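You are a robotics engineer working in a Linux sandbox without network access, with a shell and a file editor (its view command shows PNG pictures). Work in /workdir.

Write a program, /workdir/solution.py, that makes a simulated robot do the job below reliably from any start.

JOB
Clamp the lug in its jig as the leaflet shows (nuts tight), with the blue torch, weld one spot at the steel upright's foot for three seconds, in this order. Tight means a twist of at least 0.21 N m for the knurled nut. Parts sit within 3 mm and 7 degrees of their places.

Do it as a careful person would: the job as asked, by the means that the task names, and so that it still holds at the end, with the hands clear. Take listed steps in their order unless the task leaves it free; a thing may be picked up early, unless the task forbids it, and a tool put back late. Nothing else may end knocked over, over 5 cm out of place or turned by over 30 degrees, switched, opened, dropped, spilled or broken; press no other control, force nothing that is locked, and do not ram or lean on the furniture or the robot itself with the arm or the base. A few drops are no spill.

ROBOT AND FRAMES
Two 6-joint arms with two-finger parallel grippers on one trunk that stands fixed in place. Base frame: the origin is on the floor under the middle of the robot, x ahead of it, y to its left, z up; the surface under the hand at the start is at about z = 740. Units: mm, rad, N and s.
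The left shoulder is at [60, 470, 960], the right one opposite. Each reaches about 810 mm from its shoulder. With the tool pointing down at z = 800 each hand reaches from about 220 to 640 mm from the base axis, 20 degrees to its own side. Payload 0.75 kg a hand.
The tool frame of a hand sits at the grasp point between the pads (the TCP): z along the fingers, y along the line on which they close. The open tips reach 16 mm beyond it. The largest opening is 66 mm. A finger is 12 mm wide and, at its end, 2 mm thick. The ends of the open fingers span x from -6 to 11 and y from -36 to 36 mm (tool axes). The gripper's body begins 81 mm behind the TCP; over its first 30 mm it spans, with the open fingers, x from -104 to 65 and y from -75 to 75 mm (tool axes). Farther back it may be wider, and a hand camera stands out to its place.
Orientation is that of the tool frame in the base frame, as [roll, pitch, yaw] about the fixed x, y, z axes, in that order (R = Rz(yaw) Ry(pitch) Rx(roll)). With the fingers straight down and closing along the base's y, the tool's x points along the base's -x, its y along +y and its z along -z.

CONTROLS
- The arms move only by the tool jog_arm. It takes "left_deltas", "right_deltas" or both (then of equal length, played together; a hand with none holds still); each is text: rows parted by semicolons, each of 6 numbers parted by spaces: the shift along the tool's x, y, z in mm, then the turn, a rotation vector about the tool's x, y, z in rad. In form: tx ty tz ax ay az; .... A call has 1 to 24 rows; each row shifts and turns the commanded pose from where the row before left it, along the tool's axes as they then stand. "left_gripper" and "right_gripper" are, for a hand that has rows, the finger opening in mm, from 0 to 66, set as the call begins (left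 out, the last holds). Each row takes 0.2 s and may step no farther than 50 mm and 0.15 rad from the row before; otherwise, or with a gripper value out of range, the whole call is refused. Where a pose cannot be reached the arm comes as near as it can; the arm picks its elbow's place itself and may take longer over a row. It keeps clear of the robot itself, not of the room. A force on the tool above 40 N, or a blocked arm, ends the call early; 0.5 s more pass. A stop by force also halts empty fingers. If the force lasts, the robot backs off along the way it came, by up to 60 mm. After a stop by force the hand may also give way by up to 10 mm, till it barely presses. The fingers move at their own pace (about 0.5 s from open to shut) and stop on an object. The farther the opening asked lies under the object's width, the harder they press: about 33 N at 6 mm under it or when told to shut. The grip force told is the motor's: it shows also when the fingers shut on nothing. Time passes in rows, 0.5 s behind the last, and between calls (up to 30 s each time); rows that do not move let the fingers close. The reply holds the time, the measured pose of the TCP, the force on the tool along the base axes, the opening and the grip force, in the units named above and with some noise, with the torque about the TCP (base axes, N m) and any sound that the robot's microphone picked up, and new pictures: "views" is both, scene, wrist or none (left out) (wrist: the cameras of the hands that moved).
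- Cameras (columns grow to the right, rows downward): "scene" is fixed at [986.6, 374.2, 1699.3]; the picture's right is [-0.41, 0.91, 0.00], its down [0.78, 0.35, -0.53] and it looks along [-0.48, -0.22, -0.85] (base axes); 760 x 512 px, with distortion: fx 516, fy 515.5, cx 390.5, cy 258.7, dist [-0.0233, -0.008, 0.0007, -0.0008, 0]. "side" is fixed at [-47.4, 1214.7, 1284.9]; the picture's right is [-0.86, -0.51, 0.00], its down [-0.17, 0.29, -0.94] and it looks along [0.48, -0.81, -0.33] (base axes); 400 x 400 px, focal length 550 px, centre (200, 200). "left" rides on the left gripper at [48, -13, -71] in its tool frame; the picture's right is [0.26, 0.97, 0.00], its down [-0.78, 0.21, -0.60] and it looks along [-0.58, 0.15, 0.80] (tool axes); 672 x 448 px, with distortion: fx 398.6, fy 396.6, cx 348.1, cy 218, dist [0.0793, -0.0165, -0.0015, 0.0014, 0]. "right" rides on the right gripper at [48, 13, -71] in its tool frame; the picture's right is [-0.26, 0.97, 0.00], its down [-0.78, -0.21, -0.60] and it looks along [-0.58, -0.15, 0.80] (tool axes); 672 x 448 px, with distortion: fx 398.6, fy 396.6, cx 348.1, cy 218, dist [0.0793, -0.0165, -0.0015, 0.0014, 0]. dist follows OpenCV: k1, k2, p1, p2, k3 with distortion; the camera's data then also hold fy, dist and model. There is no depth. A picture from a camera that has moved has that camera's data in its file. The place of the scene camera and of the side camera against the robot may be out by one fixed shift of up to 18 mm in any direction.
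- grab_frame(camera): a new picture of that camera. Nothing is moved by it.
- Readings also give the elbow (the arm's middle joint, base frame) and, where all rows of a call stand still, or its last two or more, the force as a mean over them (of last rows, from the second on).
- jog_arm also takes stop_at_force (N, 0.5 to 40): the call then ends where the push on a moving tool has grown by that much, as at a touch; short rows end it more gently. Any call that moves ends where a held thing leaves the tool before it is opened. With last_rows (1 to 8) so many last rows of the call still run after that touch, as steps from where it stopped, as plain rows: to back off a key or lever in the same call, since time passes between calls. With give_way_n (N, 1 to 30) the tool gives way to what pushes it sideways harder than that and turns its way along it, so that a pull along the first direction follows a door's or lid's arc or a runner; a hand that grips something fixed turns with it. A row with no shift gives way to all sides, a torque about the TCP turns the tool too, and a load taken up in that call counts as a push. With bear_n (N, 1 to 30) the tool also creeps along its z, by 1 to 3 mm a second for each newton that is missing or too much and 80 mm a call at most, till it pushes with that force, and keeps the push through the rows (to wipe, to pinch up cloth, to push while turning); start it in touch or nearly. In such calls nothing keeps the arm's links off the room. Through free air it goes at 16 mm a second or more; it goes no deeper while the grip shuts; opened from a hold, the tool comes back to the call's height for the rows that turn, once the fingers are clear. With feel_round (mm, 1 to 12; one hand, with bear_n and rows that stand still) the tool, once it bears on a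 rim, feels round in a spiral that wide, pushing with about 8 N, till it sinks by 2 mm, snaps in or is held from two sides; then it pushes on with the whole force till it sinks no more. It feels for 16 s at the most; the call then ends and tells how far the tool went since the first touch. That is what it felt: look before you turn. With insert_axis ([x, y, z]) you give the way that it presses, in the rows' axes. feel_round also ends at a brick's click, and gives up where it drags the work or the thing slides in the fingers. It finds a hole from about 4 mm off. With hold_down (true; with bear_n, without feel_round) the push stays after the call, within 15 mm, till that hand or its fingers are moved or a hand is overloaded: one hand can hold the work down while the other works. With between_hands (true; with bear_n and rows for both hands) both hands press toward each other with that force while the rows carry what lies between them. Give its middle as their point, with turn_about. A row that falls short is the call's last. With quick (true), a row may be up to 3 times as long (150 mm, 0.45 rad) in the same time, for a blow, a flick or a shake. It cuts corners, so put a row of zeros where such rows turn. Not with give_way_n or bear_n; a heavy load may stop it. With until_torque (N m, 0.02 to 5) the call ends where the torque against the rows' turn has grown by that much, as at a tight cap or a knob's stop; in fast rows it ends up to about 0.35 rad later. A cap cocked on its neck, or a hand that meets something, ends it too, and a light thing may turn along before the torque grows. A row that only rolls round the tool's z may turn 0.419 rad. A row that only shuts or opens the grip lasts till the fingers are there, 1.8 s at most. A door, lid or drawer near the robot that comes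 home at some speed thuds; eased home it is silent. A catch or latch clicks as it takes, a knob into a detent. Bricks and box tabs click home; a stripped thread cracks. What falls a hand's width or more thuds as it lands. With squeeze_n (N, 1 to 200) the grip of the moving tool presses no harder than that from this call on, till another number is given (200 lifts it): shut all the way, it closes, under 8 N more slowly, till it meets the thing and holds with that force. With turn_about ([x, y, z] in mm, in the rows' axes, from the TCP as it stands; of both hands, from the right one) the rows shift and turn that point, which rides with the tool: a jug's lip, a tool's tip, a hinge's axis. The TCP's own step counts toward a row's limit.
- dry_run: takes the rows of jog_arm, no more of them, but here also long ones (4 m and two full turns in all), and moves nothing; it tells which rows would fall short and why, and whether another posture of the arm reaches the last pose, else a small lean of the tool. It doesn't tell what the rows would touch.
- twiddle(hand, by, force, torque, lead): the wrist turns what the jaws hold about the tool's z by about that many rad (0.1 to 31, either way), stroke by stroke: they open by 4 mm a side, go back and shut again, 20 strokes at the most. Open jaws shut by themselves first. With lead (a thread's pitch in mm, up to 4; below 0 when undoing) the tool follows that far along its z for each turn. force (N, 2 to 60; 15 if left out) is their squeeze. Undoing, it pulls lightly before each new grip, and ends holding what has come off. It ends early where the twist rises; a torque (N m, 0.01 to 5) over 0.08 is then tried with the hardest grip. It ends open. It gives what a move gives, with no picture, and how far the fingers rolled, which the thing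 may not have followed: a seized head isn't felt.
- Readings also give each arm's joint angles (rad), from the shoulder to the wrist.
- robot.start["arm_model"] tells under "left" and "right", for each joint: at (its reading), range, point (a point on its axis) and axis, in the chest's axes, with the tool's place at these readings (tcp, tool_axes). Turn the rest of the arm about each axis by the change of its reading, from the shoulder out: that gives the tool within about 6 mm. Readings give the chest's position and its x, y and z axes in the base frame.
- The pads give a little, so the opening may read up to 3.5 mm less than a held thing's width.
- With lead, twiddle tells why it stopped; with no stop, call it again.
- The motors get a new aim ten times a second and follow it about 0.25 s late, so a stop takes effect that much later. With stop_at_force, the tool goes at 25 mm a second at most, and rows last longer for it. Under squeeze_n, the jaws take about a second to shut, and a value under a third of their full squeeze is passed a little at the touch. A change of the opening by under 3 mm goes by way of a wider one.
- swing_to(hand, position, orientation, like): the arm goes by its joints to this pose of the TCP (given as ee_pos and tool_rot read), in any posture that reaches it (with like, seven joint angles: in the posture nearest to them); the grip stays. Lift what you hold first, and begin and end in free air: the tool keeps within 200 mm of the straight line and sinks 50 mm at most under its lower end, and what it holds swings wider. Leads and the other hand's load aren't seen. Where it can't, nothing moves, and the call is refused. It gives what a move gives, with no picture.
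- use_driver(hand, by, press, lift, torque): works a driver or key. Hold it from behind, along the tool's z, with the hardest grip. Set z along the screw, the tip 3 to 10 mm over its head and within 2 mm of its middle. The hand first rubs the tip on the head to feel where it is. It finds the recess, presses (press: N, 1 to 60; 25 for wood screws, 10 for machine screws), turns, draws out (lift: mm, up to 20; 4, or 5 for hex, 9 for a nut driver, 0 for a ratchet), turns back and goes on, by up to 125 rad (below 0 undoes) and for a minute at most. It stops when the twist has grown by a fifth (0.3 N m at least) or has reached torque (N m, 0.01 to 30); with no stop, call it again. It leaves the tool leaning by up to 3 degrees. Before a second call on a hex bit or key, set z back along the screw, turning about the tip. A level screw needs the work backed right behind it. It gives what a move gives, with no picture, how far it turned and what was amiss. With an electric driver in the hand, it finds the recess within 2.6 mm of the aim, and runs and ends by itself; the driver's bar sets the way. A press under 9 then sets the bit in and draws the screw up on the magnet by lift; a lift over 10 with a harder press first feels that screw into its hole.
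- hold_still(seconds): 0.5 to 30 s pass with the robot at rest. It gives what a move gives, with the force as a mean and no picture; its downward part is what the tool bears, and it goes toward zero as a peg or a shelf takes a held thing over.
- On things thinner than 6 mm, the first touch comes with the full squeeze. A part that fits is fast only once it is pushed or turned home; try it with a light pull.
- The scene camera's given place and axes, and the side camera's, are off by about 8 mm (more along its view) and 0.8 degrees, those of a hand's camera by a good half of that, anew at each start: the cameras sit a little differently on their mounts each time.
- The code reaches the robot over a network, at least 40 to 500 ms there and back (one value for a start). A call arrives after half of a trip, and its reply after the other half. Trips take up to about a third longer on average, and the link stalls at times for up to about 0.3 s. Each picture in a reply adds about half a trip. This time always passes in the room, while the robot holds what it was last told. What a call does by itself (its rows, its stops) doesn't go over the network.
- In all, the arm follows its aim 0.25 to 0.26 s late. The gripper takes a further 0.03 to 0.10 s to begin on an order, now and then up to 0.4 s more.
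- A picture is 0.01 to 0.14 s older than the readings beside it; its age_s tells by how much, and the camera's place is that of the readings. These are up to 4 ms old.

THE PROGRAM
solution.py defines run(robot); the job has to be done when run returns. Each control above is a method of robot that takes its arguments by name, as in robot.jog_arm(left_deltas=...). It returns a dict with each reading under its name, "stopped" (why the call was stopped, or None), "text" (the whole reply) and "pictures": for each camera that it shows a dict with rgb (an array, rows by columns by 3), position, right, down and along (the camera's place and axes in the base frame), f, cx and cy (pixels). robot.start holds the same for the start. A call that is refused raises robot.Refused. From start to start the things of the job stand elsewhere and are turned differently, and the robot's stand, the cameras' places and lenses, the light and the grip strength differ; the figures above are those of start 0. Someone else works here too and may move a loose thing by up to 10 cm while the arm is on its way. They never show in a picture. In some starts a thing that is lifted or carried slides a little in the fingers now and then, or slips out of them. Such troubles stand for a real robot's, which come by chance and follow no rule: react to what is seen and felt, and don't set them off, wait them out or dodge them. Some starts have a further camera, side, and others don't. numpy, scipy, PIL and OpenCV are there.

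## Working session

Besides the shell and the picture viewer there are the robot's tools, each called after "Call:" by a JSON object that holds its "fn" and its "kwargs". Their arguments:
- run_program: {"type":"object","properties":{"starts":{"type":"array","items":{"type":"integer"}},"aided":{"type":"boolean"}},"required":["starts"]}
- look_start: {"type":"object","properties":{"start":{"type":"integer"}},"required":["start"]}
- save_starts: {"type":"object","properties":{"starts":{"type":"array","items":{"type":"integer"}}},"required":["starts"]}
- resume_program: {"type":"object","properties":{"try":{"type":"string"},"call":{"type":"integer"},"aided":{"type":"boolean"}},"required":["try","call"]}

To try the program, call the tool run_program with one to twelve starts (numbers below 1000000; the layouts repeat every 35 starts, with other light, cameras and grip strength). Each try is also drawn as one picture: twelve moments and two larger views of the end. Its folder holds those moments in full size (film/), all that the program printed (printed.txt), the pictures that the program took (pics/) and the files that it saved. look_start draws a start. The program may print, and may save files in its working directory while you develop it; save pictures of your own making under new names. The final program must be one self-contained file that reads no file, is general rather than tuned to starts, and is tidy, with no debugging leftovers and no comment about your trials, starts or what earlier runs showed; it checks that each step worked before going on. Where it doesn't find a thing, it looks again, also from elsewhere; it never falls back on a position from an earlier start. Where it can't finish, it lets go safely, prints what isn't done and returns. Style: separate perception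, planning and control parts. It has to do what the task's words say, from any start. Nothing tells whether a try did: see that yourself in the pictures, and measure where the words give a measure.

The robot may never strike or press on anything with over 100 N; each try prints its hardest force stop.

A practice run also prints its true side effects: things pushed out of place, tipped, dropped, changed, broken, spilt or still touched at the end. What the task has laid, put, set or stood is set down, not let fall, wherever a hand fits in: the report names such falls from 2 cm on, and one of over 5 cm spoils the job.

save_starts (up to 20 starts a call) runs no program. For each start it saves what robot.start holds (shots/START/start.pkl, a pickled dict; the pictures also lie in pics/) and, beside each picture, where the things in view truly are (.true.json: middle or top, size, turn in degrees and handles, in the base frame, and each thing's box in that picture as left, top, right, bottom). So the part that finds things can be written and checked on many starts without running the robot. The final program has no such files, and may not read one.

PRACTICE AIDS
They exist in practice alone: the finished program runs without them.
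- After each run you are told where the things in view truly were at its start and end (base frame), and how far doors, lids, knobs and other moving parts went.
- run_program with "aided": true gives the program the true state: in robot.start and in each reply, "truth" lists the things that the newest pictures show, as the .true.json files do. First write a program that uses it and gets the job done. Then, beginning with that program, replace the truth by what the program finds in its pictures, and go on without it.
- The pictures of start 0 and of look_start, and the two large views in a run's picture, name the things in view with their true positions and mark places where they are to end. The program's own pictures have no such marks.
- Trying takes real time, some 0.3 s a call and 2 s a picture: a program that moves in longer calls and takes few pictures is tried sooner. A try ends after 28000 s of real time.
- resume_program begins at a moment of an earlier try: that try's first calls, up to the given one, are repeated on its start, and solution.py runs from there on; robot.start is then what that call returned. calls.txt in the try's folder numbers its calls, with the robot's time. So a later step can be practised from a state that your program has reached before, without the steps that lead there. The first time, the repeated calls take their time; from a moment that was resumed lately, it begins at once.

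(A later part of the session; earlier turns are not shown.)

```bash
cd /workdir; sed -n 261,500p src/j_job.py; cat src/z_run.py
```

```text
    def inspect(self, whim):
        """Look again at the parts that merely stand in slots. They count as loose till they are installed anew."""
        arm, parts = self.arms[0], [thing for thing in self.bench.things if thing.kind in (UPRIGHT, GUSSET)]
        self.bench.fixed = [thing for thing in self.bench.fixed if thing not in parts]
        views = {arm: self.look_from(arm, self.planner.side_view(arm, (-0.6, 1, 1), whim))}
        for thing in parts:
            if not self.bench.confirm(views, thing, thing.place):
                self.find_again(thing)
        return True

    # ---- The nuts

    def start_thread(self, arm, axis):
        """Turn a nut that has just been put on its stud as far as the hand gets."""
        tools = axis @ shift(z=-1.5) @ rz(-np.arange(0, 121, STROKE_STEP)) @ inv(axis) @ arm.tool
        room = clearance(tools, opening_for(NUT.pinches[0]), self.bench.besides(arm.held))
        good = (arm.calibration.margin(tools) > 0.04) & (room > 1)
        count = np.argmin(np.r_[True, good[1:], False])
        arm.follow([arm.calibration.joints(tool) for tool in tools[:count]], free=False)
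        note("started", 6 * count, arm.gap, arm.force, arm.moment)  #DBG

    def nut_height(self, arm, nut, seat):
        """Measure how high a nut on its stud is above its seat."""
        x, y, _ = nut.place[:3, 3]
        if not shown(self.bench.watch(self.views(arm), self.bench.fixed, nut), nut):
            raise Trouble("the nut does not show on its stud")
        nut.rest_at(shift(x, y, max(nut.place[2, 3], seat[2, 3])))
        return nut.place[2, 3] - seat[2, 3]

    @staticmethod
    def stroke(arm, nut, grasps, squeeze, legs=1):
        """Take the hand round the nut and, open, back again. Gives the twist (N m) that it read after each leg."""
        arm.settle(nut.place @ grasps[0], 1.5)
        postures, twists = [arm.calibration.joints(nut.place @ grasp) for grasp in grasps], []
        if squeeze:
            arm.grip(0, rows=3, squeeze_n=squeeze)
        if arm.gap < NUT.pinches[0].width - 6:
            raise Trouble("the fingers missed the nut")
        for leg in np.array_split(postures[1:], legs):
            arm.follow(leg, free=not squeeze)
            twists.append((arm.moment + np.cross(arm.force, arm.tool[:3, :3] @ PAD) / 1000)[2])
        note("stroke %s at %.2f gap %.1f" % (squeeze, nut.place[2, 3] - 40, arm.gap), "twist", np.array(twists), "grip", REC.last[arm.hand + "_finger_force"], versus(nut))  #DBG
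        arm.follow(postures[-1:] * 2 + postures[::-1], opening=opening_for(NUT.pinches[0]))
        return np.array(twists)

    def run_down(self, arm, nut, seat, grasps):
        """Turn a nut with long strokes, a good way farther than it seems to need. The light grip slips once it is down."""
        advance = PITCH * STROKE_STEP * (len(grasps) - 1) / 360
        x, y, _ = nut.place[:3, 3]
        heights = np.arange(self.nut_height(arm, nut, seat), -2, -advance)
        arm.glide(nut.place @ grasps[0], pace=3)
        for height in heights:
            nut.rest_at(shift(x, y, seat[2, 3] + max(0, height)))
            self.stroke(arm, nut, grasps, LIGHT)
        if self.nut_height(arm, nut, seat) > 2:
            raise Trouble("the nut does not run down its stud")

    def tighten(self, arm, nut, grasps):
        """Turn a nut with short, hard strokes, till several of them have met more twist than is asked for."""
        grasps = grasps[max(0, len(grasps) // 2 - 2):][:5]
        stroke = functools.partial(self.stroke, arm, nut, grasps, legs=len(grasps) - 1)
        arm.glide(nut.place @ grasps[0])
        idle, firm = (stroke(0) + stroke(0)) / 2, 0
        for _ in range(24):
            firm += max(stroke(HARD) - idle) > TIGHT
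            if firm == 4:
                break
        if not firm:
            raise Trouble("the nut does not get tight")

    def screw_down(self, nut, seat, whim):
        self.at_work = nut
        nut.rest_at(shift(*seat[:2, 3], nut.place[2, 3]))
        arm, grasps = self.planner.strokes(nut, whim)
        note("STROKES", arm.hand, len(grasps), describe(grasps[0]), describe(grasps[-1]))  #DBG
        self.rest(self.other(arm))
        self.travel(arm, within_reach(arm, shift(z=45) @ nut.place @ grasps[0]), opening=opening_for(NUT.pinches[0]))
        arm.glide(shift(z=22) @ nut.place @ grasps[0], pace=6)
        self.run_down(arm, nut, seat, grasps)
        checkpoint("run_down", self)  #DBG
        self.tighten(arm, nut, grasps)
        arm.let_go()
        arm.anchor()

    # ---- The weld

    def aim(self, arms, goal):
        """Shift the torch by sight till its nozzle is where it is in the goal."""
        arm, torch = arms[0], arms[0].held
        for mm in (12, 5, 1.5, 0, 0, 0):
            self.sight(arms, self.bench.fixed)
            note("nozzle", apply(arm.held.place, NOZZLE[:3, 3]) - CORNER, "turned %.1f" % apart(torch.place, goal)[1])  #DBG
            if apart(torch.place, goal)[1] > 12:
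                raise Trouble("the torch turns in the fingers")
            miss = mismatch(torch.place @ NOZZLE, goal @ NOZZLE)[:3]
            if np.all(abs(miss) < (4, 2, 2)):
                break
            arm.glide(pose(miss + (0, -mm, mm)) @ arm.tool, pace=2)

    @staticmethod
    def squeeze_trigger(arm):
        """Hold the trigger down for the weld's time. The fingers shut and open equally late after their orders."""
        arm.grip(50, rows=1)
        before = arm.time
        arm.grip(50, rows=1)
        began, overhead = arm.time, min(arm.time - before - ROW, 1.2)
        try:
            arm.grip(0, rows=2, squeeze_n=HARD)
            down = "click" in arm.heard or -3 < arm.gap - TORCH.pinches[0].width < 3.5
            note("trigger", arm.time - began, arm.gap, arm.heard)  #DBG
            if down:
                arm.grip(0, rows=max(1, round((began + WELD_SECONDS - arm.time - overhead) / ROW)))
            note("held", arm.time - began)  #DBG
        finally:
            arm.grip(OPEN, rows=1)
        return down

    def tack(self, move):
        """Weld the spot: one hand holds the torch at the corner, and the other squeezes its trigger."""
        arm, other, torch = move.arm, self.other(move.arm), move.thing
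        self.bring(move, 85, -40)
        for height in (50, 25):
            self.sight([arm], self.bench.fixed)
            note("pivot", six(move.grasp @ arm.hold))  #DBG
            move, squeeze = self.planner.weld(torch)
            note("WELD again", round(move.cost, 2), ypr(move.goal), (move.goal @ NOZZLE)[:3, 2], squeeze[:3, 1:3].T.ravel())  #DBG
            arm.glide(shift(0, -25, height) @ move.goal @ move.grasp, pace=5)
        self.travel(other, within_reach(other, backed(move.goal @ squeeze, 110)), opening=OPEN)
        lookout = other.wanted
        try:
            self.aim([arm, other], move.goal)
            for distance in (45, 0):
                other.glide(backed(torch.place @ squeeze, distance), pace=6)
                self.sight([arm, other], self.bench.fixed)
            other.settle(torch.place @ squeeze, 1)
            note("nozzle", apply(arm.held.place, NOZZLE[:3, 3]) - CORNER)  #DBG
            checkpoint("aimed", self)  #DBG
            if abs(np.linalg.norm((torch.place @ NOZZLE)[:3, 3] - CORNER) - STANDOFF) > 5.5:
                raise Trouble("the nozzle is not at the corner")
            self.welded = self.squeeze_trigger(other)
            if not self.welded:
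                raise Trouble("the trigger did not go down")
        finally:
            if other.wanted is not lookout:
                other.glide(backed(other.tool, 70), free=False)
                other.swing(lookout)
            self.rest(other)
        arm.glide(shift(0, -20, 40) @ arm.tool)

    def hang_up(self, arm):
        """Put the torch back in its stand. It goes there high up, which lifts its hose clear of the forks."""
        torch, (stand,) = arm.held, self.bench.loose(STAND)
        move = Move(0, arm, torch, goal=stand.place @ CRADLE)
        arm.swing(within_reach(arm, shift(z=290 - torch.place[2, 3]) @ arm.tool),
                  within_reach(arm, shift(20, -20, 190) @ move.goal @ inv(arm.hold)))
        self.lower(self.bring(move, 45, watched=True), [stand], move.goal, caught=6, depth=2)
        if apart(torch.place, move.goal)[1] > 5:
            raise Trouble("the torch does not go down into its stand")
        arm.glide(shift(z=-2) @ move.goal @ inv(arm.hold), pace=2, free=False)
        arm.let_go()
        torch.rest_at(move.goal)
        if not self.bench.locate(arm.view(), torch, 5):
            raise Trouble("the torch does not rest in its stand")

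    def check_bead(self, whim):
        """Look for the bead, from a second side if need be. Without one, the spot counts as not welded."""
        arm = self.arms[1]
        for way in ((-0.3, -1, 1), (0.3, -1, 1.4)):
            view = self.look_from(arm, self.planner.side_view(arm, way, whim))
            self.bench.watch({arm: view}, self.bench.fixed)
            if self.bench.bead(view):
                return True
        self.welded = False
        raise Trouble("no bead shows at the corner")

    def weld(self, whim):
        """Take one step toward the spot being welded and the torch being back. Tells whether they are."""
        (torch,), (stand,) = self.bench.loose(TORCH), self.bench.loose(STAND)
        if not self.welded:
            move, _ = self.planner.weld(torch, whim)
            note("WELD", round(move.cost, 2), ypr(move.goal), (move.goal @ NOZZLE)[:3, 2], describe(move.grasp))  #DBG
            self.take(move)
            self.tack(move)
        elif max(apart(torch.place, stand.place @ CRADLE)) < 20:
            return self.check_bead(whim)
        else:
            move = self.planner.next_move([torch], stand.place @ CRADLE, whim)
            self.take(move)
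        self.hang_up(move.arm)
        return False

    # ---- The whole

    def free_hands(self, anywhere=False):
        """Get the empty hands clear of the things, and set down what a hand still holds."""
        for arm in sorted(self.arms, key=lambda arm: arm.held is not None):
            arm.anchor()
            if arm.held:
                arm.swing(within_reach(arm, shift(z=35) @ arm.tool), free=False)
                if arm.held.kind is TORCH and not anywhere:
                    self.hang_up(arm)
                else:
                    self.lay_down(self.planner.put_aside(arm))
            elif arm.tool[2, 3] < TALLEST:
                arm.let_go()
            self.rest(arm)

    def persist(self, step):
        """Repeat a step till it tells that it is done. After a trouble, clear up and look what is where."""
        self.before, self.at_work, troubles, upset = self.overview(), None, [], False
        for _ in range(24):
            try:
                if upset:
                    self.free_hands()
                    if self.at_work:
                        self.find_again(self.at_work)
                    self.at_work, upset = None, False
                    checkpoint("recovered", self)  #DBG
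                if step(whim=0.3 * len(troubles)):
                    return
            except Trouble as trouble:
                note("TROUBLE", trouble); checkpoint("trouble", self)  #DBG
                troubles.append(str(trouble))
                upset = True
                if troubles.count(str(trouble)) >= trouble.attempts or len(troubles) > 9:
                    raise
        raise Trouble("the attempts lead nowhere")

    def steps(self):
        """The job's steps in their order, each with its name."""
        fitting = [(f"tighten a {kind.name}" if kind is NUT else f"seat a {kind.name}",
                    functools.partial(self.install, kind, seat)) for kind, seat in LEAFLET]
        refitting = [(f"re{name} if it has shifted", step) for name, step in fitting[-3:]]
        return fitting + [("look the parts over", self.inspect), *refitting,
                          ("weld the spot and put the torch back", self.weld)]


def run(robot):
    job = Job(robot)
    steps = job.steps()
    try:
        job.survey()
        while steps:
            job.persist(steps[0][1])
            steps.pop(0)
    except (Trouble, robot.Refused) as trouble:
        print(f"Stopped: {trouble}. Not done: {'; '.join(name for name, _ in steps)}.")
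    finally:
        for anywhere in (False, True):
            with contextlib.suppress(Trouble, robot.Refused):
                job.free_hands(anywhere)
                break
```

```bash
cd /workdir; cat src/h_arm.py; diff src_bak_036/b_shapes.py src/b_shapes.py; cat exp/m_5.py
```

```text
# ======================================================================================
# Control: one arm
# ======================================================================================

ROW = 0.2  # seconds


class Arm:
    """Moves an arm through true tool poses. It leads each joint by what weight and friction hold it back."""

    PLAY = np.array([3.5, 3, 2, 1.5, 1, 2]) / 1000
    MOST_PLAY = np.array([6, 15, 15, 1.5, 1, 2]) / 1000

    def __init__(self, robot, hand):
        self.robot, self.hand = robot, hand
        self.chain = Chain(robot.start["arm_model"][hand], robot.start["chest position"])
        self.calibration = Calibration(self.chain)
        self.held, self.hold, self.held_gap = None, None, 0.0  # the thing in the fingers, and its pose in the tool frame
        self._note(robot.start)
        self.mount = true_mount(robot.start["pictures"][hand], self.chain.forward(self.q), self.gap)
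        self.anchor()

    @property
    def tool(self):
        return self.calibration.tool(self.q)

    def _note(self, reply):
        position, angles, self.gap, self.force, self.moment = (
            np.array(reply[f"{self.hand}_{name}"]) for name in ("ee_pos", "tool_rot", "finger_gap", "force", "moment"))
        self.q = self.chain.joints(pose(position, Rotation.from_euler("xyz", angles).as_matrix()))
        self.time, self.heard, self.readings = reply["time"], reply.get("heard", ""), reply[f"{self.hand}_joint angles"]
        if self.held:
            self.held.rest_at(self.tool @ self.hold)

    def anchor(self):
        """Rows go on from the last commanded pose. A swing to where the arm stands makes that pose known."""
        self.command, self.wanted, self.adrift = self.q.copy(), self.q.copy(), True
        self.heading, self.trim, self.play = np.zeros(6), np.zeros(6), self.PLAY.copy()
        command = self.q + self._lag(self.q)
        tool = self.chain.forward(command)
        with contextlib.suppress(self.robot.Refused):
            self._note(self.robot.swing_to(hand=self.hand, position=tool[:3, 3].tolist(), like=self.readings,
                                           orientation=Rotation.from_matrix(tool[:3, :3]).as_euler("xyz").tolist()))
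            self.command, self.adrift = command, False
        if self.adrift: note("ADRIFT")  #DBG

    def view(self):
        view = View(self.robot.grab_frame(camera=self.hand)["pictures"][self.hand], Frame(self.tool), self.mount)
        mask_hand(view, self.tool, self.gap, FINGER_HULLS)
        return view

    def _parted(self, start, end):
        """The postures that lead on from one to another in steps that are short enough for a row."""
        distance, angle = apart(*self.chain.forward(np.array([start, end])))
        if distance < 47 and angle < 8.2:
            return [end]
        return self._parted(start, (start + end) / 2) + self._parted((start + end) / 2, end)

    def _jog(self, commands, opening=None, **options):
        """Send postures as rows; tells why the arm stopped short of the last, if it did."""
        path = [self.command]
        for command in commands:
            path += self._parted(path[-1], command)
        poses = self.chain.forward(np.array(path))
        rows = [" ".join(f"{v:.6f}" for v in to_step(inv(a) @ b)) for a, b in itertools.pairwise(poses)]
        if opening is not None:
            options[f"{self.hand}_gripper"] = float(np.clip(opening, 0, OPEN))
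        stopped, self.command = None, path[-1]
        while rows and not stopped:
            try:
                reply = self.robot.jog_arm(**{f"{self.hand}_deltas": ";".join(rows[:24])}, **options)
            except self.robot.Refused as refusal:
                self.anchor()
                raise Trouble(f"a move was refused ({refusal})") from refusal
            self._note(reply)
            stopped, rows = reply["stopped"] or "short" in reply["text"] and "fell short", rows[24:]
            if self.heard: note("HEARD", self.heard)  #DBG
        if stopped:
            note("STOP", self.hand, reply["stopped"], [l for l in reply["text"].split("\n") if "short" in l])  #DBG
            self.anchor()
        if self.held and (self.gap < 0.4 * self.held_gap or "left the tool" in (stopped or "")):
            thing, self.held = self.held, None
            raise Trouble(f"the {thing.kind.name} slipped out of the fingers")
        return stopped

    def _lag(self, q):
        outward = np.array([np.cos(q[0]), np.sin(q[0]), 0])
        elbow = 0.017 * np.sin(q[1] + q[2]) + 0.004 * self.chain.forward(q)[:3, 2] @ outward
        sag = np.array([0, 0.013 * np.sin(q[1]) + 0.5 * elbow, elbow, 0, 0, 0])
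        return self.trim - sag + self.heading * (self.play + 0.5 * np.abs(sag))

    def _learn(self, start, turned_at):
        """After a long move the miss tells of the joints' sag, after a short one also of their play."""
        miss = self.wanted - self.q
        miss *= 0.7 * (((self.q - turned_at) * self.heading > 0.002) | (miss * self.heading > 0))
        stretch = 1 + np.cos(self.q[2])
        effect = np.array([[2 * stretch, stretch], [stretch, 1]])  # misses of shoulder and elbow that cancel count less
        miss[1:3] = np.linalg.solve(effect + 0.2 * np.eye(2), effect @ miss[1:3])
        if np.abs(self.wanted - start).max() > 0.1:
            self.trim, self.play = self.trim + miss, 0.8 * self.play + 0.2 * self.PLAY
        else:
            play = (self.play + self.heading * miss / 2).clip(0, self.MOST_PLAY)
            self.trim, self.play = self.trim + miss - self.heading * (play - self.play), play

    def follow(self, postures, free=True, start=None, **options):
        """Pass through postures. A move through free air also teaches how far the joints trail."""
        start = self.q if start is None else start
        commands, turned_at, furthest = [], start.copy(), start.copy()
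        for q in postures:
            back = (np.abs(q - furthest) > 0.0012) & (np.sign(q - furthest) != self.heading)
            turned_at[back], self.heading[back] = furthest[back], np.sign(q - furthest)[back]
            furthest = np.where((q - furthest) * self.heading > 0, q, furthest)
            commands.append(q + self._lag(q))
        self.wanted = postures[-1]
        stopped = self._jog(commands + commands[-1:], **options)
        if REC: REC.log[-1]["ctl"] = dict(hand=self.hand, free=free, held=self.held and self.held.kind.name, **{k: getattr(self, k).copy() for k in "q wanted command heading trim play".split()}, start=start)  #DBG
        if free:
            if stopped or apart(*self.chain.forward(np.array([self.q, self.wanted])))[0] > 25 + 25 * self.adrift:
                raise Trouble(f"the {self.hand} arm was held up")
            if self.adrift:
                self.anchor()
            else:
                self._learn(start, turned_at)
        return stopped

    def swing(self, *stops, **options):
        """Go through postures by the joints."""
        postures = []
        for start, end in itertools.pairwise([self.wanted, *stops]):
            poses = self.chain.forward(np.linspace(start, end, 9))
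            way = np.sum([apart(a, b) for a, b in itertools.pairwise(poses)], 0)
            count = int(0.99 + max(*way / [36, 6.5], *np.abs(end - start) / 0.2))
            postures += list(np.linspace(start, end, count + 1)[1:])
        postures = [self.wanted, *postures[:-1], stops[-1]]
        ease_in, ease_out = 0.7 * postures[0] + 0.3 * postures[1], 0.7 * postures[-1] + 0.3 * postures[-2]
        self.follow([ease_in, *postures[1:-1], ease_out, postures[-1]], **options)

    def glide(self, *tools, pace=12.0, **options):
        """Go along straight lines through tool poses, `pace` mm a row."""
        postures, last = [], self.tool
        for tool in tools:
            if self.calibration.margin(tool) < -0.12:
                raise Trouble(f"a pose is out of the {self.hand} arm's reach")
            distance, angle = apart(last, tool)
            count = 1 + int(max(distance / pace, angle / 5))
            postures += [self.calibration.joints(nudged(last, mismatch(last, tool) * k / count))
                         for k in range(1, count + 1)]
            last = tool
        return self.follow(postures, **options)

    def steer(self, sideways, down=0.0):
        """A fine move on from the last one. Where it can, the wrist, which has the least play, does the sideways part."""
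        tool = self.calibration.tool(self.wanted)
        wrist = backed(tool, self.chain.links[2])[:3, 3]
        lever = apply(tool, PAD)[2] - wrist[2]
        swung = shift(*sideways) @ tool
        if lever < -90:
            swung = pose(wrist) @ from_step([0, 0, 0, -sideways[1] / lever, sideways[0] / lever, 0]) @ pose(-wrist) @ tool
        down = max(0.0, down + (swung - tool)[2, 3])
        postures = [self.calibration.joints(shift(z=-mm) @ swung) for mm in np.linspace(0, down, 2 + int(down / 1.3))]
        return self.follow(postures, free=False, start=self.wanted)

    def settle(self, tool, within):
        """Creep up on a tool pose till the fingertips are there, or bear on something."""
        for leniency in (1, 1, 1.2, 1.5, 2, 2.5):
            if apart(self.tool @ pose(PAD), tool @ pose(PAD))[0] < within * leniency or self.force[2] > 12:
                break
            self.glide(tool, pace=1)

    def grip(self, opening, rows=2, **options):
        self._jog([self.command] * rows, opening, **options)

    def let_go(self):
        self.held = None
        self.grip(self.gap + 14)
        away = backed(self.tool, 35)
        self.glide(away if self.calibration.margin(away) > -0.1 else shift(z=15) @ self.tool, pace=5, free=False)
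        self.grip(OPEN, rows=1)


96d95
<     level: bool = False  # whether the hand has to work level to set the thing upright
131,133c130,135
<                pinches=[Pinch(shift(z=56), 6)]  # lying flat, it is taken with one finger in its eye
<                + [Pinch(shift(z=43.2) @ ry(angle) @ shift(0, 0.4, 13.9) @ rx(-90), 15.3, 4, spare=10, lean=10, level=True)
<                   for angle in (0, -35, 35, -69, 69)])
---
>                pinches=[Pinch(shift(z=56), 6), Pinch(shift(z=6) @ ry(180), 6, 2, lean=62)]
>                + [Pinch(shift(15 * side, 0, 28) @ ry(69 * side), 6, 2, lean=45) for side in (-1, 1)]
>                # lying flat, it is taken by its flanks, or with one finger in its eye
>                + [Pinch(shift(0, y, 38) @ rx(-90) @ rz(90), 54, 3 + y / 30, lean=62) for y in (0.6, 3)]
>                + [Pinch(shift(0, y, z) @ rx(-90), width, 6 + y / 30, spare=10, lean=62)
>                   for y in (0.6, 3) for z, width in ((14.2, 43.2), (57.1, 15.3))])
136,137c138,141
<               pinches=[Pinch(shift(0, -3, 16) @ rz(90), 6)]
<               + [Pinch(shift(x, 0, 5), 30, 4 + abs(x) / 30) for x in (-3.6, -0.9, 0.9, 3.6)])
---
>               pinches=[Pinch(shift(0, -3, 16) @ rz(90), 6), Pinch(shift(0, -2, 6) @ rz(90) @ ry(180), 6, 2)]
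>               + [Pinch(shift(x, 0, 5), 30, 4 + abs(x) / 30) for x in (-3.6, -0.9, 0.9, 3.6)]
>               + [Pinch(shift(3.3 * side, y, z) @ ry(90 * side) @ rz(angle), width, 5, lean=62)
>                  for side in (-1, 1) for y, z, angle, width in ((0, 5, 0, 30), (-6.5, 14.4, 90, 43.6))])

LIMIT=1500
_bring=Job.bring
TODO={}
def bring(job,move,*a,**k):
    if move.thing.kind in TODO:
        f=TODO.pop(move.thing.kind); arm=move.arm
        stops=job.planner.route(arm, within_reach(arm, shift(0,0,75)@move.goal@inv(arm.hold)))
        arm.swing(stops[0], stops[0]*(1-f)+stops[1]*f); note('DROP',move.thing.kind.name,six(move.thing.place))
        f+=0.12
        try: arm.swing(stops[0]*(1-f)+stops[1]*f,opening=30)
        finally: arm.grip(0); arm.grip(0)
    return _bring(job,move,*a,**k)
Job.bring=bring
def body(job):
    rng=np.random.default_rng(int(abs(REC.start['left_ee_pos'][0])*10))
    if not STATE: TODO.update({UPRIGHT:0.85*rng.uniform(0,1)**2,GUSSET:0.85*rng.uniform(0,1)**2})
    for ks in ([0],[5],[6]):
        try: do(job,ks)
        except Trouble as t: print('GAVE UP',ks,t); job.free_hands()
    print('ALL DONE')
```

```bash
cd /workdir; diff src_bak_036/g_plan.py src/g_plan.py; cat build.py; cat exp/main.py; cat dbg/rec.py | head -150; cat rc dg
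```

```text
39,40c39,40
< def opening_for(pinch):
<     return min(OPEN, pinch.width + pinch.spare)
---
> def opening_for(pinch, askew=0):
>     return min(OPEN, pinch.width + pinch.spare + askew / 2)
50a51,55
> def tools_on(kind, places):
>     """The tool's pose for each place of a thing, each of its twins and each grasp."""
>     return (places[:, None] @ np.array(kind.twins))[:, :, None] @ grasps_of(kind)[0]
> 
> 
130c135
<     pinch: Pinch = None  # without one the thing is held askew, and may turn in the fingers
---
>     pinch: Pinch = None
132a138,143
>     askew: float = 0.0  # by how many degrees the fingers come askew; they turn the thing square as they shut
>     toward: float = 0.0  # which way they are askew
> 
> 
> def skew(degrees, toward):
>     return pose(PAD) @ ry(toward) @ rx(degrees) @ ry(-toward) @ pose(-PAD)
259,262c270,271
<     def _strains(self, kind, places, things=None, taking=False):
<         """For each place, twin, arm and grasp, the strain; with `things`, also that of a tight fit between them."""
<         grasps, pinches = grasps_of(kind)
<         tools = (places[:, None] @ np.array(kind.twins))[:, :, None] @ grasps
---
>     def _strains(self, kind, tools, things=None, taking=False, askew=0):
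>         """Both arms' strain for each grasp (the last axis); with `things`, also that of a tight fit between them."""
264d272
<         apt |= (tools[..., 2, 2] < 0.05) & [pinch.level for pinch in pinches]
268,271c276,280
<             apt = np.isfinite(strains.min(-1)) & (pinches == pinch)
<             path = [tools[apt], backed(tools[apt], 25), backed(tools[apt], 50), shift(z=25) @ tools[apt]]
<             room = np.min([clearance(tools[apt], pinch.width, things), *clearance(np.array(path), opening_for(pinch), things)], 0)
<             strains[apt] += np.where(room > -2 * taking, 0.15 * (2.5 - room).clip(0) - room.clip(None, 0), np.inf)[:, None]
---
>             apt = np.isfinite(strains.min(-1)) & (grasps_of(kind)[1] == pinch)
>             path = np.array([tools[apt], backed(tools[apt], 25), backed(tools[apt], 50), shift(z=25) @ tools[apt]])
>             room = np.minimum(clearance(tools[apt], pinch.width, things),
>                               clearance(path, opening_for(pinch, askew), things).min(0))[:, None]
>             strains[apt] += np.where(room > -2 * taking, 0.15 * (2.5 - room).clip(0) - room.clip(None, 0), np.inf)
273a283,292
>     def _taking_strains(self, thing, askew):
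>         """The strains of taking a thing with the fingers askew, and which way they best are so."""
>         kind, ways = thing.kind, np.arange(0, 360 if askew else 1, 15)
>         square, widths = tools_on(kind, thing.place[None]), np.array([pinch.width for pinch in grasps_of(kind)[1]])
>         tools = square @ skew(askew, ways)[:, None, None]
>         misses = (abs(tools - square)[..., 2, 1] * widths > 4) | (np.sin(np.radians(askew)) * widths > 15)
>         strains = self._strains(kind, tools, self.bench.besides(thing), True, askew) + askew / 15
>         strains[np.tile(misses, 2)] = np.inf
>         return strains.min(0), ways[strains.argmin(0)]
> 
284c303
<     def _first_move(self, thing, seat, spots, whim):
---
>     def _first_move(self, thing, seat, spots, whim, askew=0):
288,290c307,313
<         checked = {0: self._strains(kind, places[:1], others, taking=True)[0],
<                    1: self._strains(kind, seat @ rz([0, -40] if kind is NUT else [0]), others).max(0) * 2}
<         strains = np.vstack([self._strains(kind, places[k:k + 50]).min(1) for k in range(0, len(places), 50)])
---
>         taking, towards = self._taking_strains(thing, askew)
>         if taking.min() == np.inf:
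>             return Move(np.inf)
>         seats = seat @ rz([0, -40] if kind is NUT else [0])
>         checked = {0: taking, 1: 2 * self._strains(kind, tools_on(kind, seats), others).max(0)}
>         strains = np.vstack([self._strains(kind, tools_on(kind, places[k:k + 50])).min(1)
>                              for k in range(0, len(places), 50)])
299,300c322,325
<             checked |= {k: self._strains(kind, places[k:k + 1], others)[0] for k in way if k not in checked}
<         here, there = (kind.twins[checked[k][:, choice].argmin()] for k in way[:2])
---
>             for k in set(way) - set(checked):
>                 checked[k] = self._strains(kind, tools_on(kind, places[k:k + 1]), others)[0]
>         here, there = (checked[k][:, choice].argmin() for k in way[:2])
>         goal = places[way[1]] @ kind.twins[there] @ inv(kind.twins[here])
302,303c327,328
<         return Move(cost, self.arms[side], thing, here @ grasps[k], pinches[k], places[way[1]] @ there @ inv(here),
<                     way[1] == 1)
---
>         return Move(cost, self.arms[side], thing, kind.twins[here] @ grasps[k], pinches[k], goal, way[1] == 1,
>                     askew, towards[here, choice])
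305,324c330,342
<     def put_aside(self, arm, thing, grasp):
<         """The move that sets a thing down nearby, the same way up, where it is easy to take again."""
<         rests = [rest @ twin for rest in thing.kind.rests for twin in thing.kind.twins]
<         spots = self._free_spots(thing, [max(rests, key=lambda rest: rest[2, :3] @ thing.place[2, :3])])[:600]
<         costs = strain(arm, spots @ grasp, 40) + np.linalg.norm(spots[:, :3, 3] - thing.place[:3, 3], axis=1) / 500
<         costs[clearance(shift(z=3) @ spots @ grasp, OPEN, self.bench.besides(thing)) < 0] = np.inf
<         costs += [self._strains(thing.kind, spot @ rz([-30, 30])).min((1, 2)).mean().clip(0, 9) if cost < np.inf else 0
<                   for spot, cost in zip(spots, costs)]
<         return Move(costs.min(), arm, thing, grasp, None, spots[costs.argmin()])
< 
<     def _tug(self, arm, thing, whim):
<         """A move that brings a thing nearer which no hand can take squarely."""
<         skews, leans, flips = np.array(list(itertools.product(range(-40, 41, 5), [*LEANS, *-LEANS], (0, 1)))).T
<         grasps = np.array([pinch.frame @ hand_at(skews, leans, flips) for pinch in thing.kind.pinches if pinch.width < 35])
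<         costs = strain(arm, thing.place @ grasps, 40) + abs(skews) / 25 + CHANCE.uniform(0, whim, grasps.shape[:2])
<         costs += np.linalg.norm(apply_each(grasps, PAD[None])[..., 0, :] - thing.shape.middle, axis=-1) / 15
<         costs[clearance(thing.place @ grasps, OPEN, self.bench.besides(thing)) < 0] = np.inf
<         move = self.put_aside(arm, thing, grasps.reshape(-1, 4, 4)[costs.argmin()])
<         move.cost += costs.min()
<         return move
---
>     def put_aside(self, arm):
>         """The move that sets the held thing down nearby: on one of its faces if the hand can, else as it hangs."""
>         thing, kind, grasp = arm.held, arm.held.kind, inv(arm.hold)
>         rests = [rest @ twin for rest in kind.rests for twin in kind.twins]
>         for attitude in (max(rests, key=lambda rest: rest[2, :3] @ thing.place[2, :3]), thing.place):
>             spots = self._free_spots(thing, [attitude])[:600]
>             costs = strain(arm, spots @ grasp, 40) + np.linalg.norm((spots - thing.place)[:, :3, 3], axis=1) / 500
>             costs -= clearance(shift(z=3) @ spots @ grasp, OPEN, self.bench.besides(thing)).clip(None, 0)
>             if costs.min() < 6:
>                 break
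>         for k in np.flatnonzero(costs < np.inf):
>             costs[k] += self._strains(kind, tools_on(kind, spots[k] @ rz([-30, 30]))).min((1, 2)).mean().clip(0, 3)
>         return Move(costs.min(), arm, thing, goal=spots[costs.argmin()])
333c351
<         for rests, bearable in ((kind.rests[:1], 6), (kind.rests, 16)):
---
>         for bearable, rests, askew in [(6, kind.rests[:1], 0)] + [(16 + a / 2, kind.rests, a) for a in (0, 15, 28, 40)]:
335,337c353,354
<                 move = best([move] + [self._first_move(t, seat, self._free_spots(t, rests), whim) for t in things])
<         if move.cost == np.inf and kind is CLAMP:
<             move = best(self._tug(arm, thing, whim) for thing in things for arm in self.arms)
---
>                 move = best([move] + [self._first_move(thing, seat, self._free_spots(thing, rests), whim, askew)
>                                       for thing in things])
"""python3 build.py [exp/file.py] [run:start call]  -> solution.py (debug);  python3 build.py final"""
import sys,glob,base64,zlib,re
import os
a=sys.argv[1:]
src=''.join(open(f).read() for f in sorted(glob.glob('src/[a-z]_*.py')))
if a[:1]==['final']:
    src=''.join(l for l in src.splitlines(True) if '#DBG' not in l)
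    src=re.sub(r'\n{4,}','\n\n\n',src).rstrip()+'\n'
else:
    src+=open('dbg/rec.py').read(); states=[]
    for r,n in zip(a[1::2],a[2::2]):
        n=int(n); d='runs/'+r.replace(':','_start'); d=d if os.path.isdir(d) else glob.glob(d+'_*')[0]; f=sorted(glob.glob(d+f'/state_{n:04d}_*.pkl'),key=os.path.getmtime)[-1]; print(f)
        t=[float(l.split()[1]) for l in open(d+'/calls.txt') if l.split()[:1]==[str(n)]][0]
        states.append((t,n,f,base64.b64encode(zlib.compress(open(f,'rb').read())).decode()))
    src+=f'STATES={states!r}\n'+(open('exp/main.py').read() if a[0].startswith('exp/m_') else '')+open(a[0]).read()
compile(src,'solution.py','exec'); open('solution.py','w').write(src); print(len(src.splitlines()),'lines')

def begin(r):
    global JIG_AT
    if STATE: job=restore(STATE); JIG_AT=job.jig_at
    else:
        job=Job(r); to=[t for t in r.start.get('truth',[]) if t['name']=='blue torch']; job.done=[]
        JIG_AT=job.jig_at=np.array([round((to[0]['centre'][0]-465)/50)*50+445,round(to[0]['centre'][1],-1)+280,740]) if to else None
        job.survey(); checkpoint('survey',job)
    if 'trouble' in STATE_NAME:
        job.free_hands(); job.find_again(job.at_work); checkpoint('recovered',job)
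    return job
def do(job,ks):
    for k in ks:
        if k not in job.done:
            name,step=job.steps()[k]; job.persist(step); job.done.append(k); checkpoint('step%d'%k,job)
def body(job):
    do(job,range(13)); job.free_hands(); print('ALL DONE')
def run(robot):
    global STATE,STATE_NAME
    _,N0,STATE_NAME,STATE=min(STATES+[(0,0,'',None)],key=lambda s:abs(s[0]-robot.start['time']))
    r=Rec(robot,N0)
    try: body(begin(r))
    except Exception: traceback.print_exc(file=sys.stdout)
    finally: r.save(); print('\n'*1500+' '*600)
import sys, pickle, time, base64, zlib, traceback
np.set_printoptions(precision=2, suppress=True, linewidth=170)
class Rec:
    def __init__(s, robot, n0=0):
        s.r = robot; s.log = []; s.start = robot.start; s.Refused = robot.Refused; s.n = n0; s.wait = 0; s.pics = 0; s.t0 = time.time(); s.add('start', {}, robot.start)
        global REC; REC = s
    def add(s, n, k, r):
        r = dict(r); r['pictures'] = {c: {a: b for a, b in p.items() if a != 'rgb'} for c, p in r.get('pictures', {}).items()}
        s.pics += len(r['pictures'])
        s.log.append(dict(name=n, args=k, reply=r, n=s.n))
    def __getattr__(s, n):
        def f(**k):
            if time.time() - s.t0 > LIMIT: raise RuntimeError('real time limit')
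            t = time.time(); r = getattr(s.r, n)(**k); s.wait += time.time() - t; s.n += 1; s.add(n, k, r); s.last = r
            return r
        return f
    def save(s):
        pickle.dump(s.log, open('log.pkl', 'wb'))
        print(f'calls {s.n} pics {s.pics} wait {s.wait:.0f} total {time.time()-s.t0:.0f}')
class _P(pickle.Pickler):
    def persistent_id(s, o):
        if isinstance(o, Rec): return 'REC'
        if isinstance(o, (Shape, Kind, type)):
            for k, v in globals().items():
                if v is o and (isinstance(o, (Shape, Kind)) or o.__module__ == Shape.__module__): return k
class _U(pickle.Unpickler):
    def persistent_load(s, k): return globals().get(k)
def checkpoint(name, state):
    _P(open(f'state_{REC.n:04d}_{name}.pkl', 'wb')).dump(state); print(f'== checkpoint {name} call {REC.n} t={time.time()-REC.t0:.0f}')
def restore(blob):
    import io
    job = _U(io.BytesIO(zlib.decompress(base64.b64decode(blob)))).load()
    for t in job.bench.things + [a.held for a in job.arms if a.held] + [job.at_work] * bool(job.at_work): t.kind = globals()[t.kind.name.upper()]; t.shape = t.kind.shape
    return job
def six(T):
    s = to_step(T); return np.r_[s[:3], np.degrees(s[3:])]
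def deg(s): return np.r_[s[:3], np.degrees(s[3:])]
def show(fit, label):
    if not REC: return
    for i, view in enumerate(fit.views):
        im = (255 * (view.rgb[:, :, ::-1] / 255.) ** 0.75).astype(np.uint8).copy()
        for t in fit.traces:
            if t.view is not view or not len(t.local): continue
            for p, f in zip(view.project(apply(t.body.frame.world, t.local)), t.match(1.0)[1]):
                x, y = int(round(p[0])), int(round(p[1]))
                if 0 <= x < im.shape[1] and 0 <= y < im.shape[0]: im[y, x] = (0, 255, 0) if f > 0.5 else (255, 0, 255)
        cv2.imwrite(f'v{REC.n:04d}{"abc"[i]}_{label}.png', im)
def truth(name):
    for e in REC.log[::-1]:
        out = [(t['centre'], t.get('yaw'), t.get('tilt')) for t in e['reply'].get('truth', []) if name in t['name']]
        if out: return out
LIMIT = 5100; REC = None; JIG_AT = None
QUIET = [0]
def note(*a):
    if QUIET[0]: return
    print(REC.n if REC else '', *[str(x).replace('  ', ' ').replace('  ', ' ') if isinstance(x, np.ndarray) else x for x in a])
def describe(T):
    return 'head %.0f lean %.0f camz %.1f' % (bearing(T[:3, 2]) if T[2, 2] > -.999 else bearing(-T[:3, 0]), np.degrees(np.arccos(np.clip(-T[2, 2], -1, 1))), T[2, 0])
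def versus(thing):
    if not REC: return ''
    tr = [t for e in REC.log[-2:] for t in e['reply'].get('truth', []) if t['name'].endswith(thing.kind.name)]
    if not tr or JIG_AT is None: return ''
    t = min(tr, key=lambda t: np.linalg.norm(np.array(t['centre']) - JIG_AT - thing.place[:3, 3]))
    return 'TRUE %s %s %s' % (np.array(t['centre']) - JIG_AT, t.get('yaw'), t.get('tilt'))
def ypr(T): return Rotation.from_matrix(T[:3, :3]).as_euler('ZYX', degrees=True).round()
def told_mount(hand):
    """Where the readings take a hand's camera to be in the tool frame."""
    side = 1 if hand == "left" else -1
    along = unit([-0.577, 0.153 * side, 0.802])
    right = unit(np.cross(along, [0, 0, 1]))
    return pose([48, -12.8 * side, -70.5], np.c_[right, np.cross(along, right), along])


#!/bin/bash
# recovery digest: ./rc runs/038*
for d in "$@"; do echo "--- $d"; grep -E "DROP|TROUBLE|GAVE|MOVE|gripped|PATCHES|choose.*'.*'.*'.*'.*'|SET|Error|ALL DONE|STOP.*force" $d/printed.txt | awk '/DROP|PATCHES|TROUBLE/{f=1} f' | sed "s/  */ /g; s/'//g; s/\] \[[^]]*\] TRUE/] TRUE/; s/\.\([0-9]\)[0-9]* \([-0-9]\)/.\1 \2/g" | cut -c1-${W:-170} | uniq -f1 | head -${H:-30}; done
#!/bin/bash
# dg RUN [pattern]
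for d in runs/$1_start*; do echo "--- $d"; grep -E "${2:-TROUBLE|STOP|HEARD thud|Refused|Error}" $d/printed.txt | sed 's/  */ /g' | cut -c1-${W:-150}; done
```

```bash
cd /workdir; cat sub.py; sed -n 1,75p src/c_fit.py; cat src/d_hand.py | head -40; cat al.py
```

```text
def sub(p,*pairs):
    p='/workdir/src/'+[f for f in __import__('os').listdir('/workdir/src') if f.startswith(p+'_')][0] if len(p)==1 else p
    s=open(p).read()
    for a,b in zip(pairs[::2],pairs[1::2]):
        assert s.count(a)==1,(s.count(a),a)
        s=s.replace(a,b)
    open(p,'w').write(s)

# ======================================================================================
# Perception: fitting the shapes' edges to pictures
# ======================================================================================

class Frame:
    """A pose to be estimated, with what is expected of it; without `sigma` it is taken as known."""

    def __init__(self, local, sigma=None, parent=None):
        self.local, self.expected, self.sigma, self.parent = local.copy(), local.copy(), sigma, parent
        self.covariance = np.zeros((6, 6))

    @property
    def world(self):
        return self.parent.world @ self.local if self.parent else self.local

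    def free_chain(self):
        return [self] * (self.sigma is not None) + (self.parent.free_chain() if self.parent else [])


class Body:
    """A shape at a frame. With weight 0 it only hides what lies behind it."""

    def __init__(self, shape, frame, weight=1.0):
        self.shape, self.frame, self.weight = shape, frame, weight

    def hides(self, eye, points):
        back, hidden = inv(self.frame.world), np.zeros(len(points), bool)
        for prism in self.shape.prisms if len(points) else ():
            hidden |= prism.hides(apply(back, eye), apply(back, points))
        return hidden


class View:
    """A picture whose camera sits at `mount` on `frame`."""

    ANGLES = 12
    FAR = 1e4

    def __init__(self, picture, frame, mount=np.eye(4)):
        self.rgb = np.ascontiguousarray(picture["rgb"], dtype=np.uint8)
        self.frame, self.mount = frame, mount
        self.focal = np.array([picture["f"], picture.get("fy", picture["f"])], float)
        self.centre = np.array([picture["cx"], picture["cy"]], float) - 0.5
        self.dist = np.array(picture.get("dist", np.zeros(5)), float)
        self.sight = np.zeros(self.rgb.shape[:2], np.float32)
        self.sight[3:-3, 3:-3] = self.FAR
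        self.tones = cv2.GaussianBlur(np.sqrt(self.rgb.astype(np.float32) + 25.0) * 22.0, (0, 0), 0.7)
        self.fresh, self._edge_maps = 1, {}

    @property
    def camera(self):
        return self.frame.world @ self.mount

    def project(self, points):
        """Pixels of world points; those far outside the picture come out as large numbers."""
        local = apply(inv(self.camera), points)
        x, y = (local[:, :2] / np.maximum(local[:, 2:], 1.0)).T
        k1, k2, p1, p2, k3 = self.dist
        r2 = np.minimum(x * x + y * y, 1.5)
        radial = 1 + r2 * (k1 + r2 * (k2 + r2 * k3))
        near = r2 < 1.5
        u = x * radial + near * (2 * p1 * x * y + p2 * (r2 + 2 * x * x))
        v = y * radial + near * (2 * p2 * x * y + p1 * (r2 + 2 * y * y))
        return np.c_[u, v] * self.focal + self.centre

    def rays(self, pixels):
        K = np.array([[self.focal[0], 0, self.centre[0]], [0, self.focal[1], self.centre[1]], [0, 0, 1]])
        flat = cv2.undistortPoints(np.asarray(pixels, float).reshape(-1, 1, 2), K, self.dist)[:, 0]
        return np.c_[flat, np.ones(len(flat))] @ self.camera[:3, :3].T

    def at_height(self, pixels, z):
        rays, eye = self.rays(pixels), self.camera[:3, 3]
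        return eye + rays * ((z - eye[2]) / np.minimum(rays[:, 2:], -1e-3))


# ======================================================================================
# Perception: the hands in the pictures
# ======================================================================================

PAD = np.array([3.0, 0.0, 14.0])  # where the fingertips pinch, in the tool frame
# Corners of the finger on the tool's +y side, with the gripper shut (tool frame).
FINGER = dict(tip=(8.0, 0.1, 16.8), tip_back=(-1.7, -0.1, 16.3), tip_out=(7.8, 1.8, 17.0), root=(18.3, 6.4, -37.7),
              root_out=(18.1, 23.6, -33.3), root_back=(-22.1, 5.5, -40.7), window=(1.8, 1.9, -0.8),
              window_front=(10.0, 6.4, -43.5), window_back=(-12.3, 5.7, -40.7))
FINGER_LINES = [("tip", "tip_back"), ("tip_back", "root_back"), ("tip", "tip_out"), ("tip_out", "root_out"),
                ("tip", "root"), ("window", "window_front"), ("window", "window_back")]
FINGER_HULLS = [ConvexHull(points).equations for points in (
    [*FINGER.values(), (-1.7, 1.8, 16.3), (-30, 7.5, -63), (-30, 30, -63), (10, 8, -63), (10, 30, -63)],
    [(x, y, z) for x, z in circle(15.5, -49.0, 19.6, 12) for y in (7.3, 28.0)] + [(18, 6.4, -37), (18, 25, -37)])]
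HAND_PROFILE = [(40, -66), (58, -66), (65, -81), (55, -100), (45, -120), (35, -140), (35, -170), (35, -200), (-35, -200),
                (-55, -179), (-75, -158), (-95, -137), (-114, -116), (-105, -96), (-85, -92), (-65, -88), (-45, -84)]
HAND_BODY = np.array([(x, y, z) for y in (0, 22) for x, z in HAND_PROFILE] + [(22, 52, -81), (-35, 52, -81)], float)
RAIL_END = [(x, 75, z) for x in (19, 0, -19) for z in (-75, -98)]
HAND_HULLS = FINGER_HULLS + [ConvexHull(HAND_BODY - [0, 15, 0]).equations]


def finger_outline(gap):
    def corner(name, side):
        return (np.array(FINGER[name]) + [0, gap / 2, 0]) * [1, side, 1]
    return Shape(lines=[(corner(a, side), corner(b, side)) for a, b in FINGER_LINES for side in (-1, 1)])


def hand_blocks(eye, rays, tool, gap, hulls):
    """How many times its length each ray goes from the eye before it meets a hand."""
    rays = (rays @ tool[:3, :3]).astype(np.float32)
    depths = np.full(len(rays), View.FAR, np.float32)
    for planes, side in itertools.product(hulls, (-1, 1)):
        origin = apply(inv(tool), eye) * [1, side, 1] - [0, gap / 2, 0]
        enters, leaves = np.zeros(len(rays), np.float32), np.full(len(rays), View.FAR, np.float32)
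        for plane in planes:
            rate = rays @ np.float32(plane[:3] * [1, side, 1]) + 1e-9
            depth = -np.float32(plane[:3] @ origin + plane[3]) / rate
            np.maximum(enters, depth, out=enters, where=rate < 0)
            np.minimum(leaves, depth, out=leaves, where=rate > 0)
from dev import *
from viz import *
from tile import tile
import time
for _f in sorted(glob.glob('/workdir/src/[a-z]_*.py'))+['/workdir/dbg/rec.py']: exec(compile(open(_f).read(),_f,'exec'))
def pic(p):
    p=dict(p); p['rgb']=cv2.imread(p['file'])[:,:,::-1]; return p
def start(s): return pickle.load(open(f'/workdir/shots/{s}/start.pkl','rb'))
def things(s):
    out={}
    for f in sorted(glob.glob(f'/workdir/shots/{s}/pics/*.true.json')):
        for t in json.load(open(f))['things']: out[t['name'],tuple(t['centre'])]=t
    return list(out.values())
_s=start(0); CAL={h:Calibration(Chain(_s['arm_model'][h],_s['chest position'])) for h in('left','right')}
def state(run,n): 
    return _U(open(glob.glob(rundir(run)+f'/state_{n:04d}_*')[0],'rb')).load()
exec('def adjust'+open('/workdir/ba.py').read().split('def adjust')[1])

class FakeArm:
    def __init__(s,h,origin):
        s.hand=h; s.chain=CAL[h].chain; s.calibration=Calibration(s.chain); s.calibration.origin=np.array(origin,float); s.mount=told_mount(h); s.wanted=np.zeros(6); s.q=s.wanted=rest_posture(s); s.held=None; s.gap=66
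def fake(n):
    th=things(n); to=[t for t in th if t['name']=='blue torch'][0]; J=np.array([to['centre'][0]-20,round(to['centre'][1],-1)+280,740]); b=Bench()
    for t in th:
        k={'slotted plate':BOARD,'strap clamp':CLAMP,'knurled nut':NUT,'blue torch':TORCH}.get(t['name'])
        if k:
            T=shift(*(np.array(t['centre'])-J)[:2])@rz(t['yaw'])@{BOARD:shift(0,50),TORCH:rz(180)@shift(-45)}.get(k,np.eye(4)); f=Frame(T); b.things+=[Thing(m,f,l) for m,l in SETS[k]]
    b.surveyed=True
    return b,Planner(b,[FakeArm(h,J) for h in('left','right')]),J
def view_at(run,n,job=None,log=None):
    log=log or loadlog(run)
    if job is None:
        fs=sorted(glob.glob(rundir(run)+'/state_*')); f=[f for f in fs if int(f.split('state_')[1][:4])>=n]; job=_U(open((f or fs[-1:])[0],'rb')).load()
    e=[e for e in log if e['n']==n and e['reply']['pictures']][0]; (h,p),=e['reply']['pictures'].items(); p=pic(p); arm=job.arms[h=='right']
    arm.q=arm.chain.joints(camera_pose(p)@inv(told_mount(h))); v=View(p,Frame(arm.tool),arm.mount)
    gap=[x['reply'][h+'_finger_gap'] for x in log if x['n']<=n and h+'_finger_gap' in x['reply']][-1]
    mask_hand(v,arm.tool,gap,FINGER_HULLS); return v
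```

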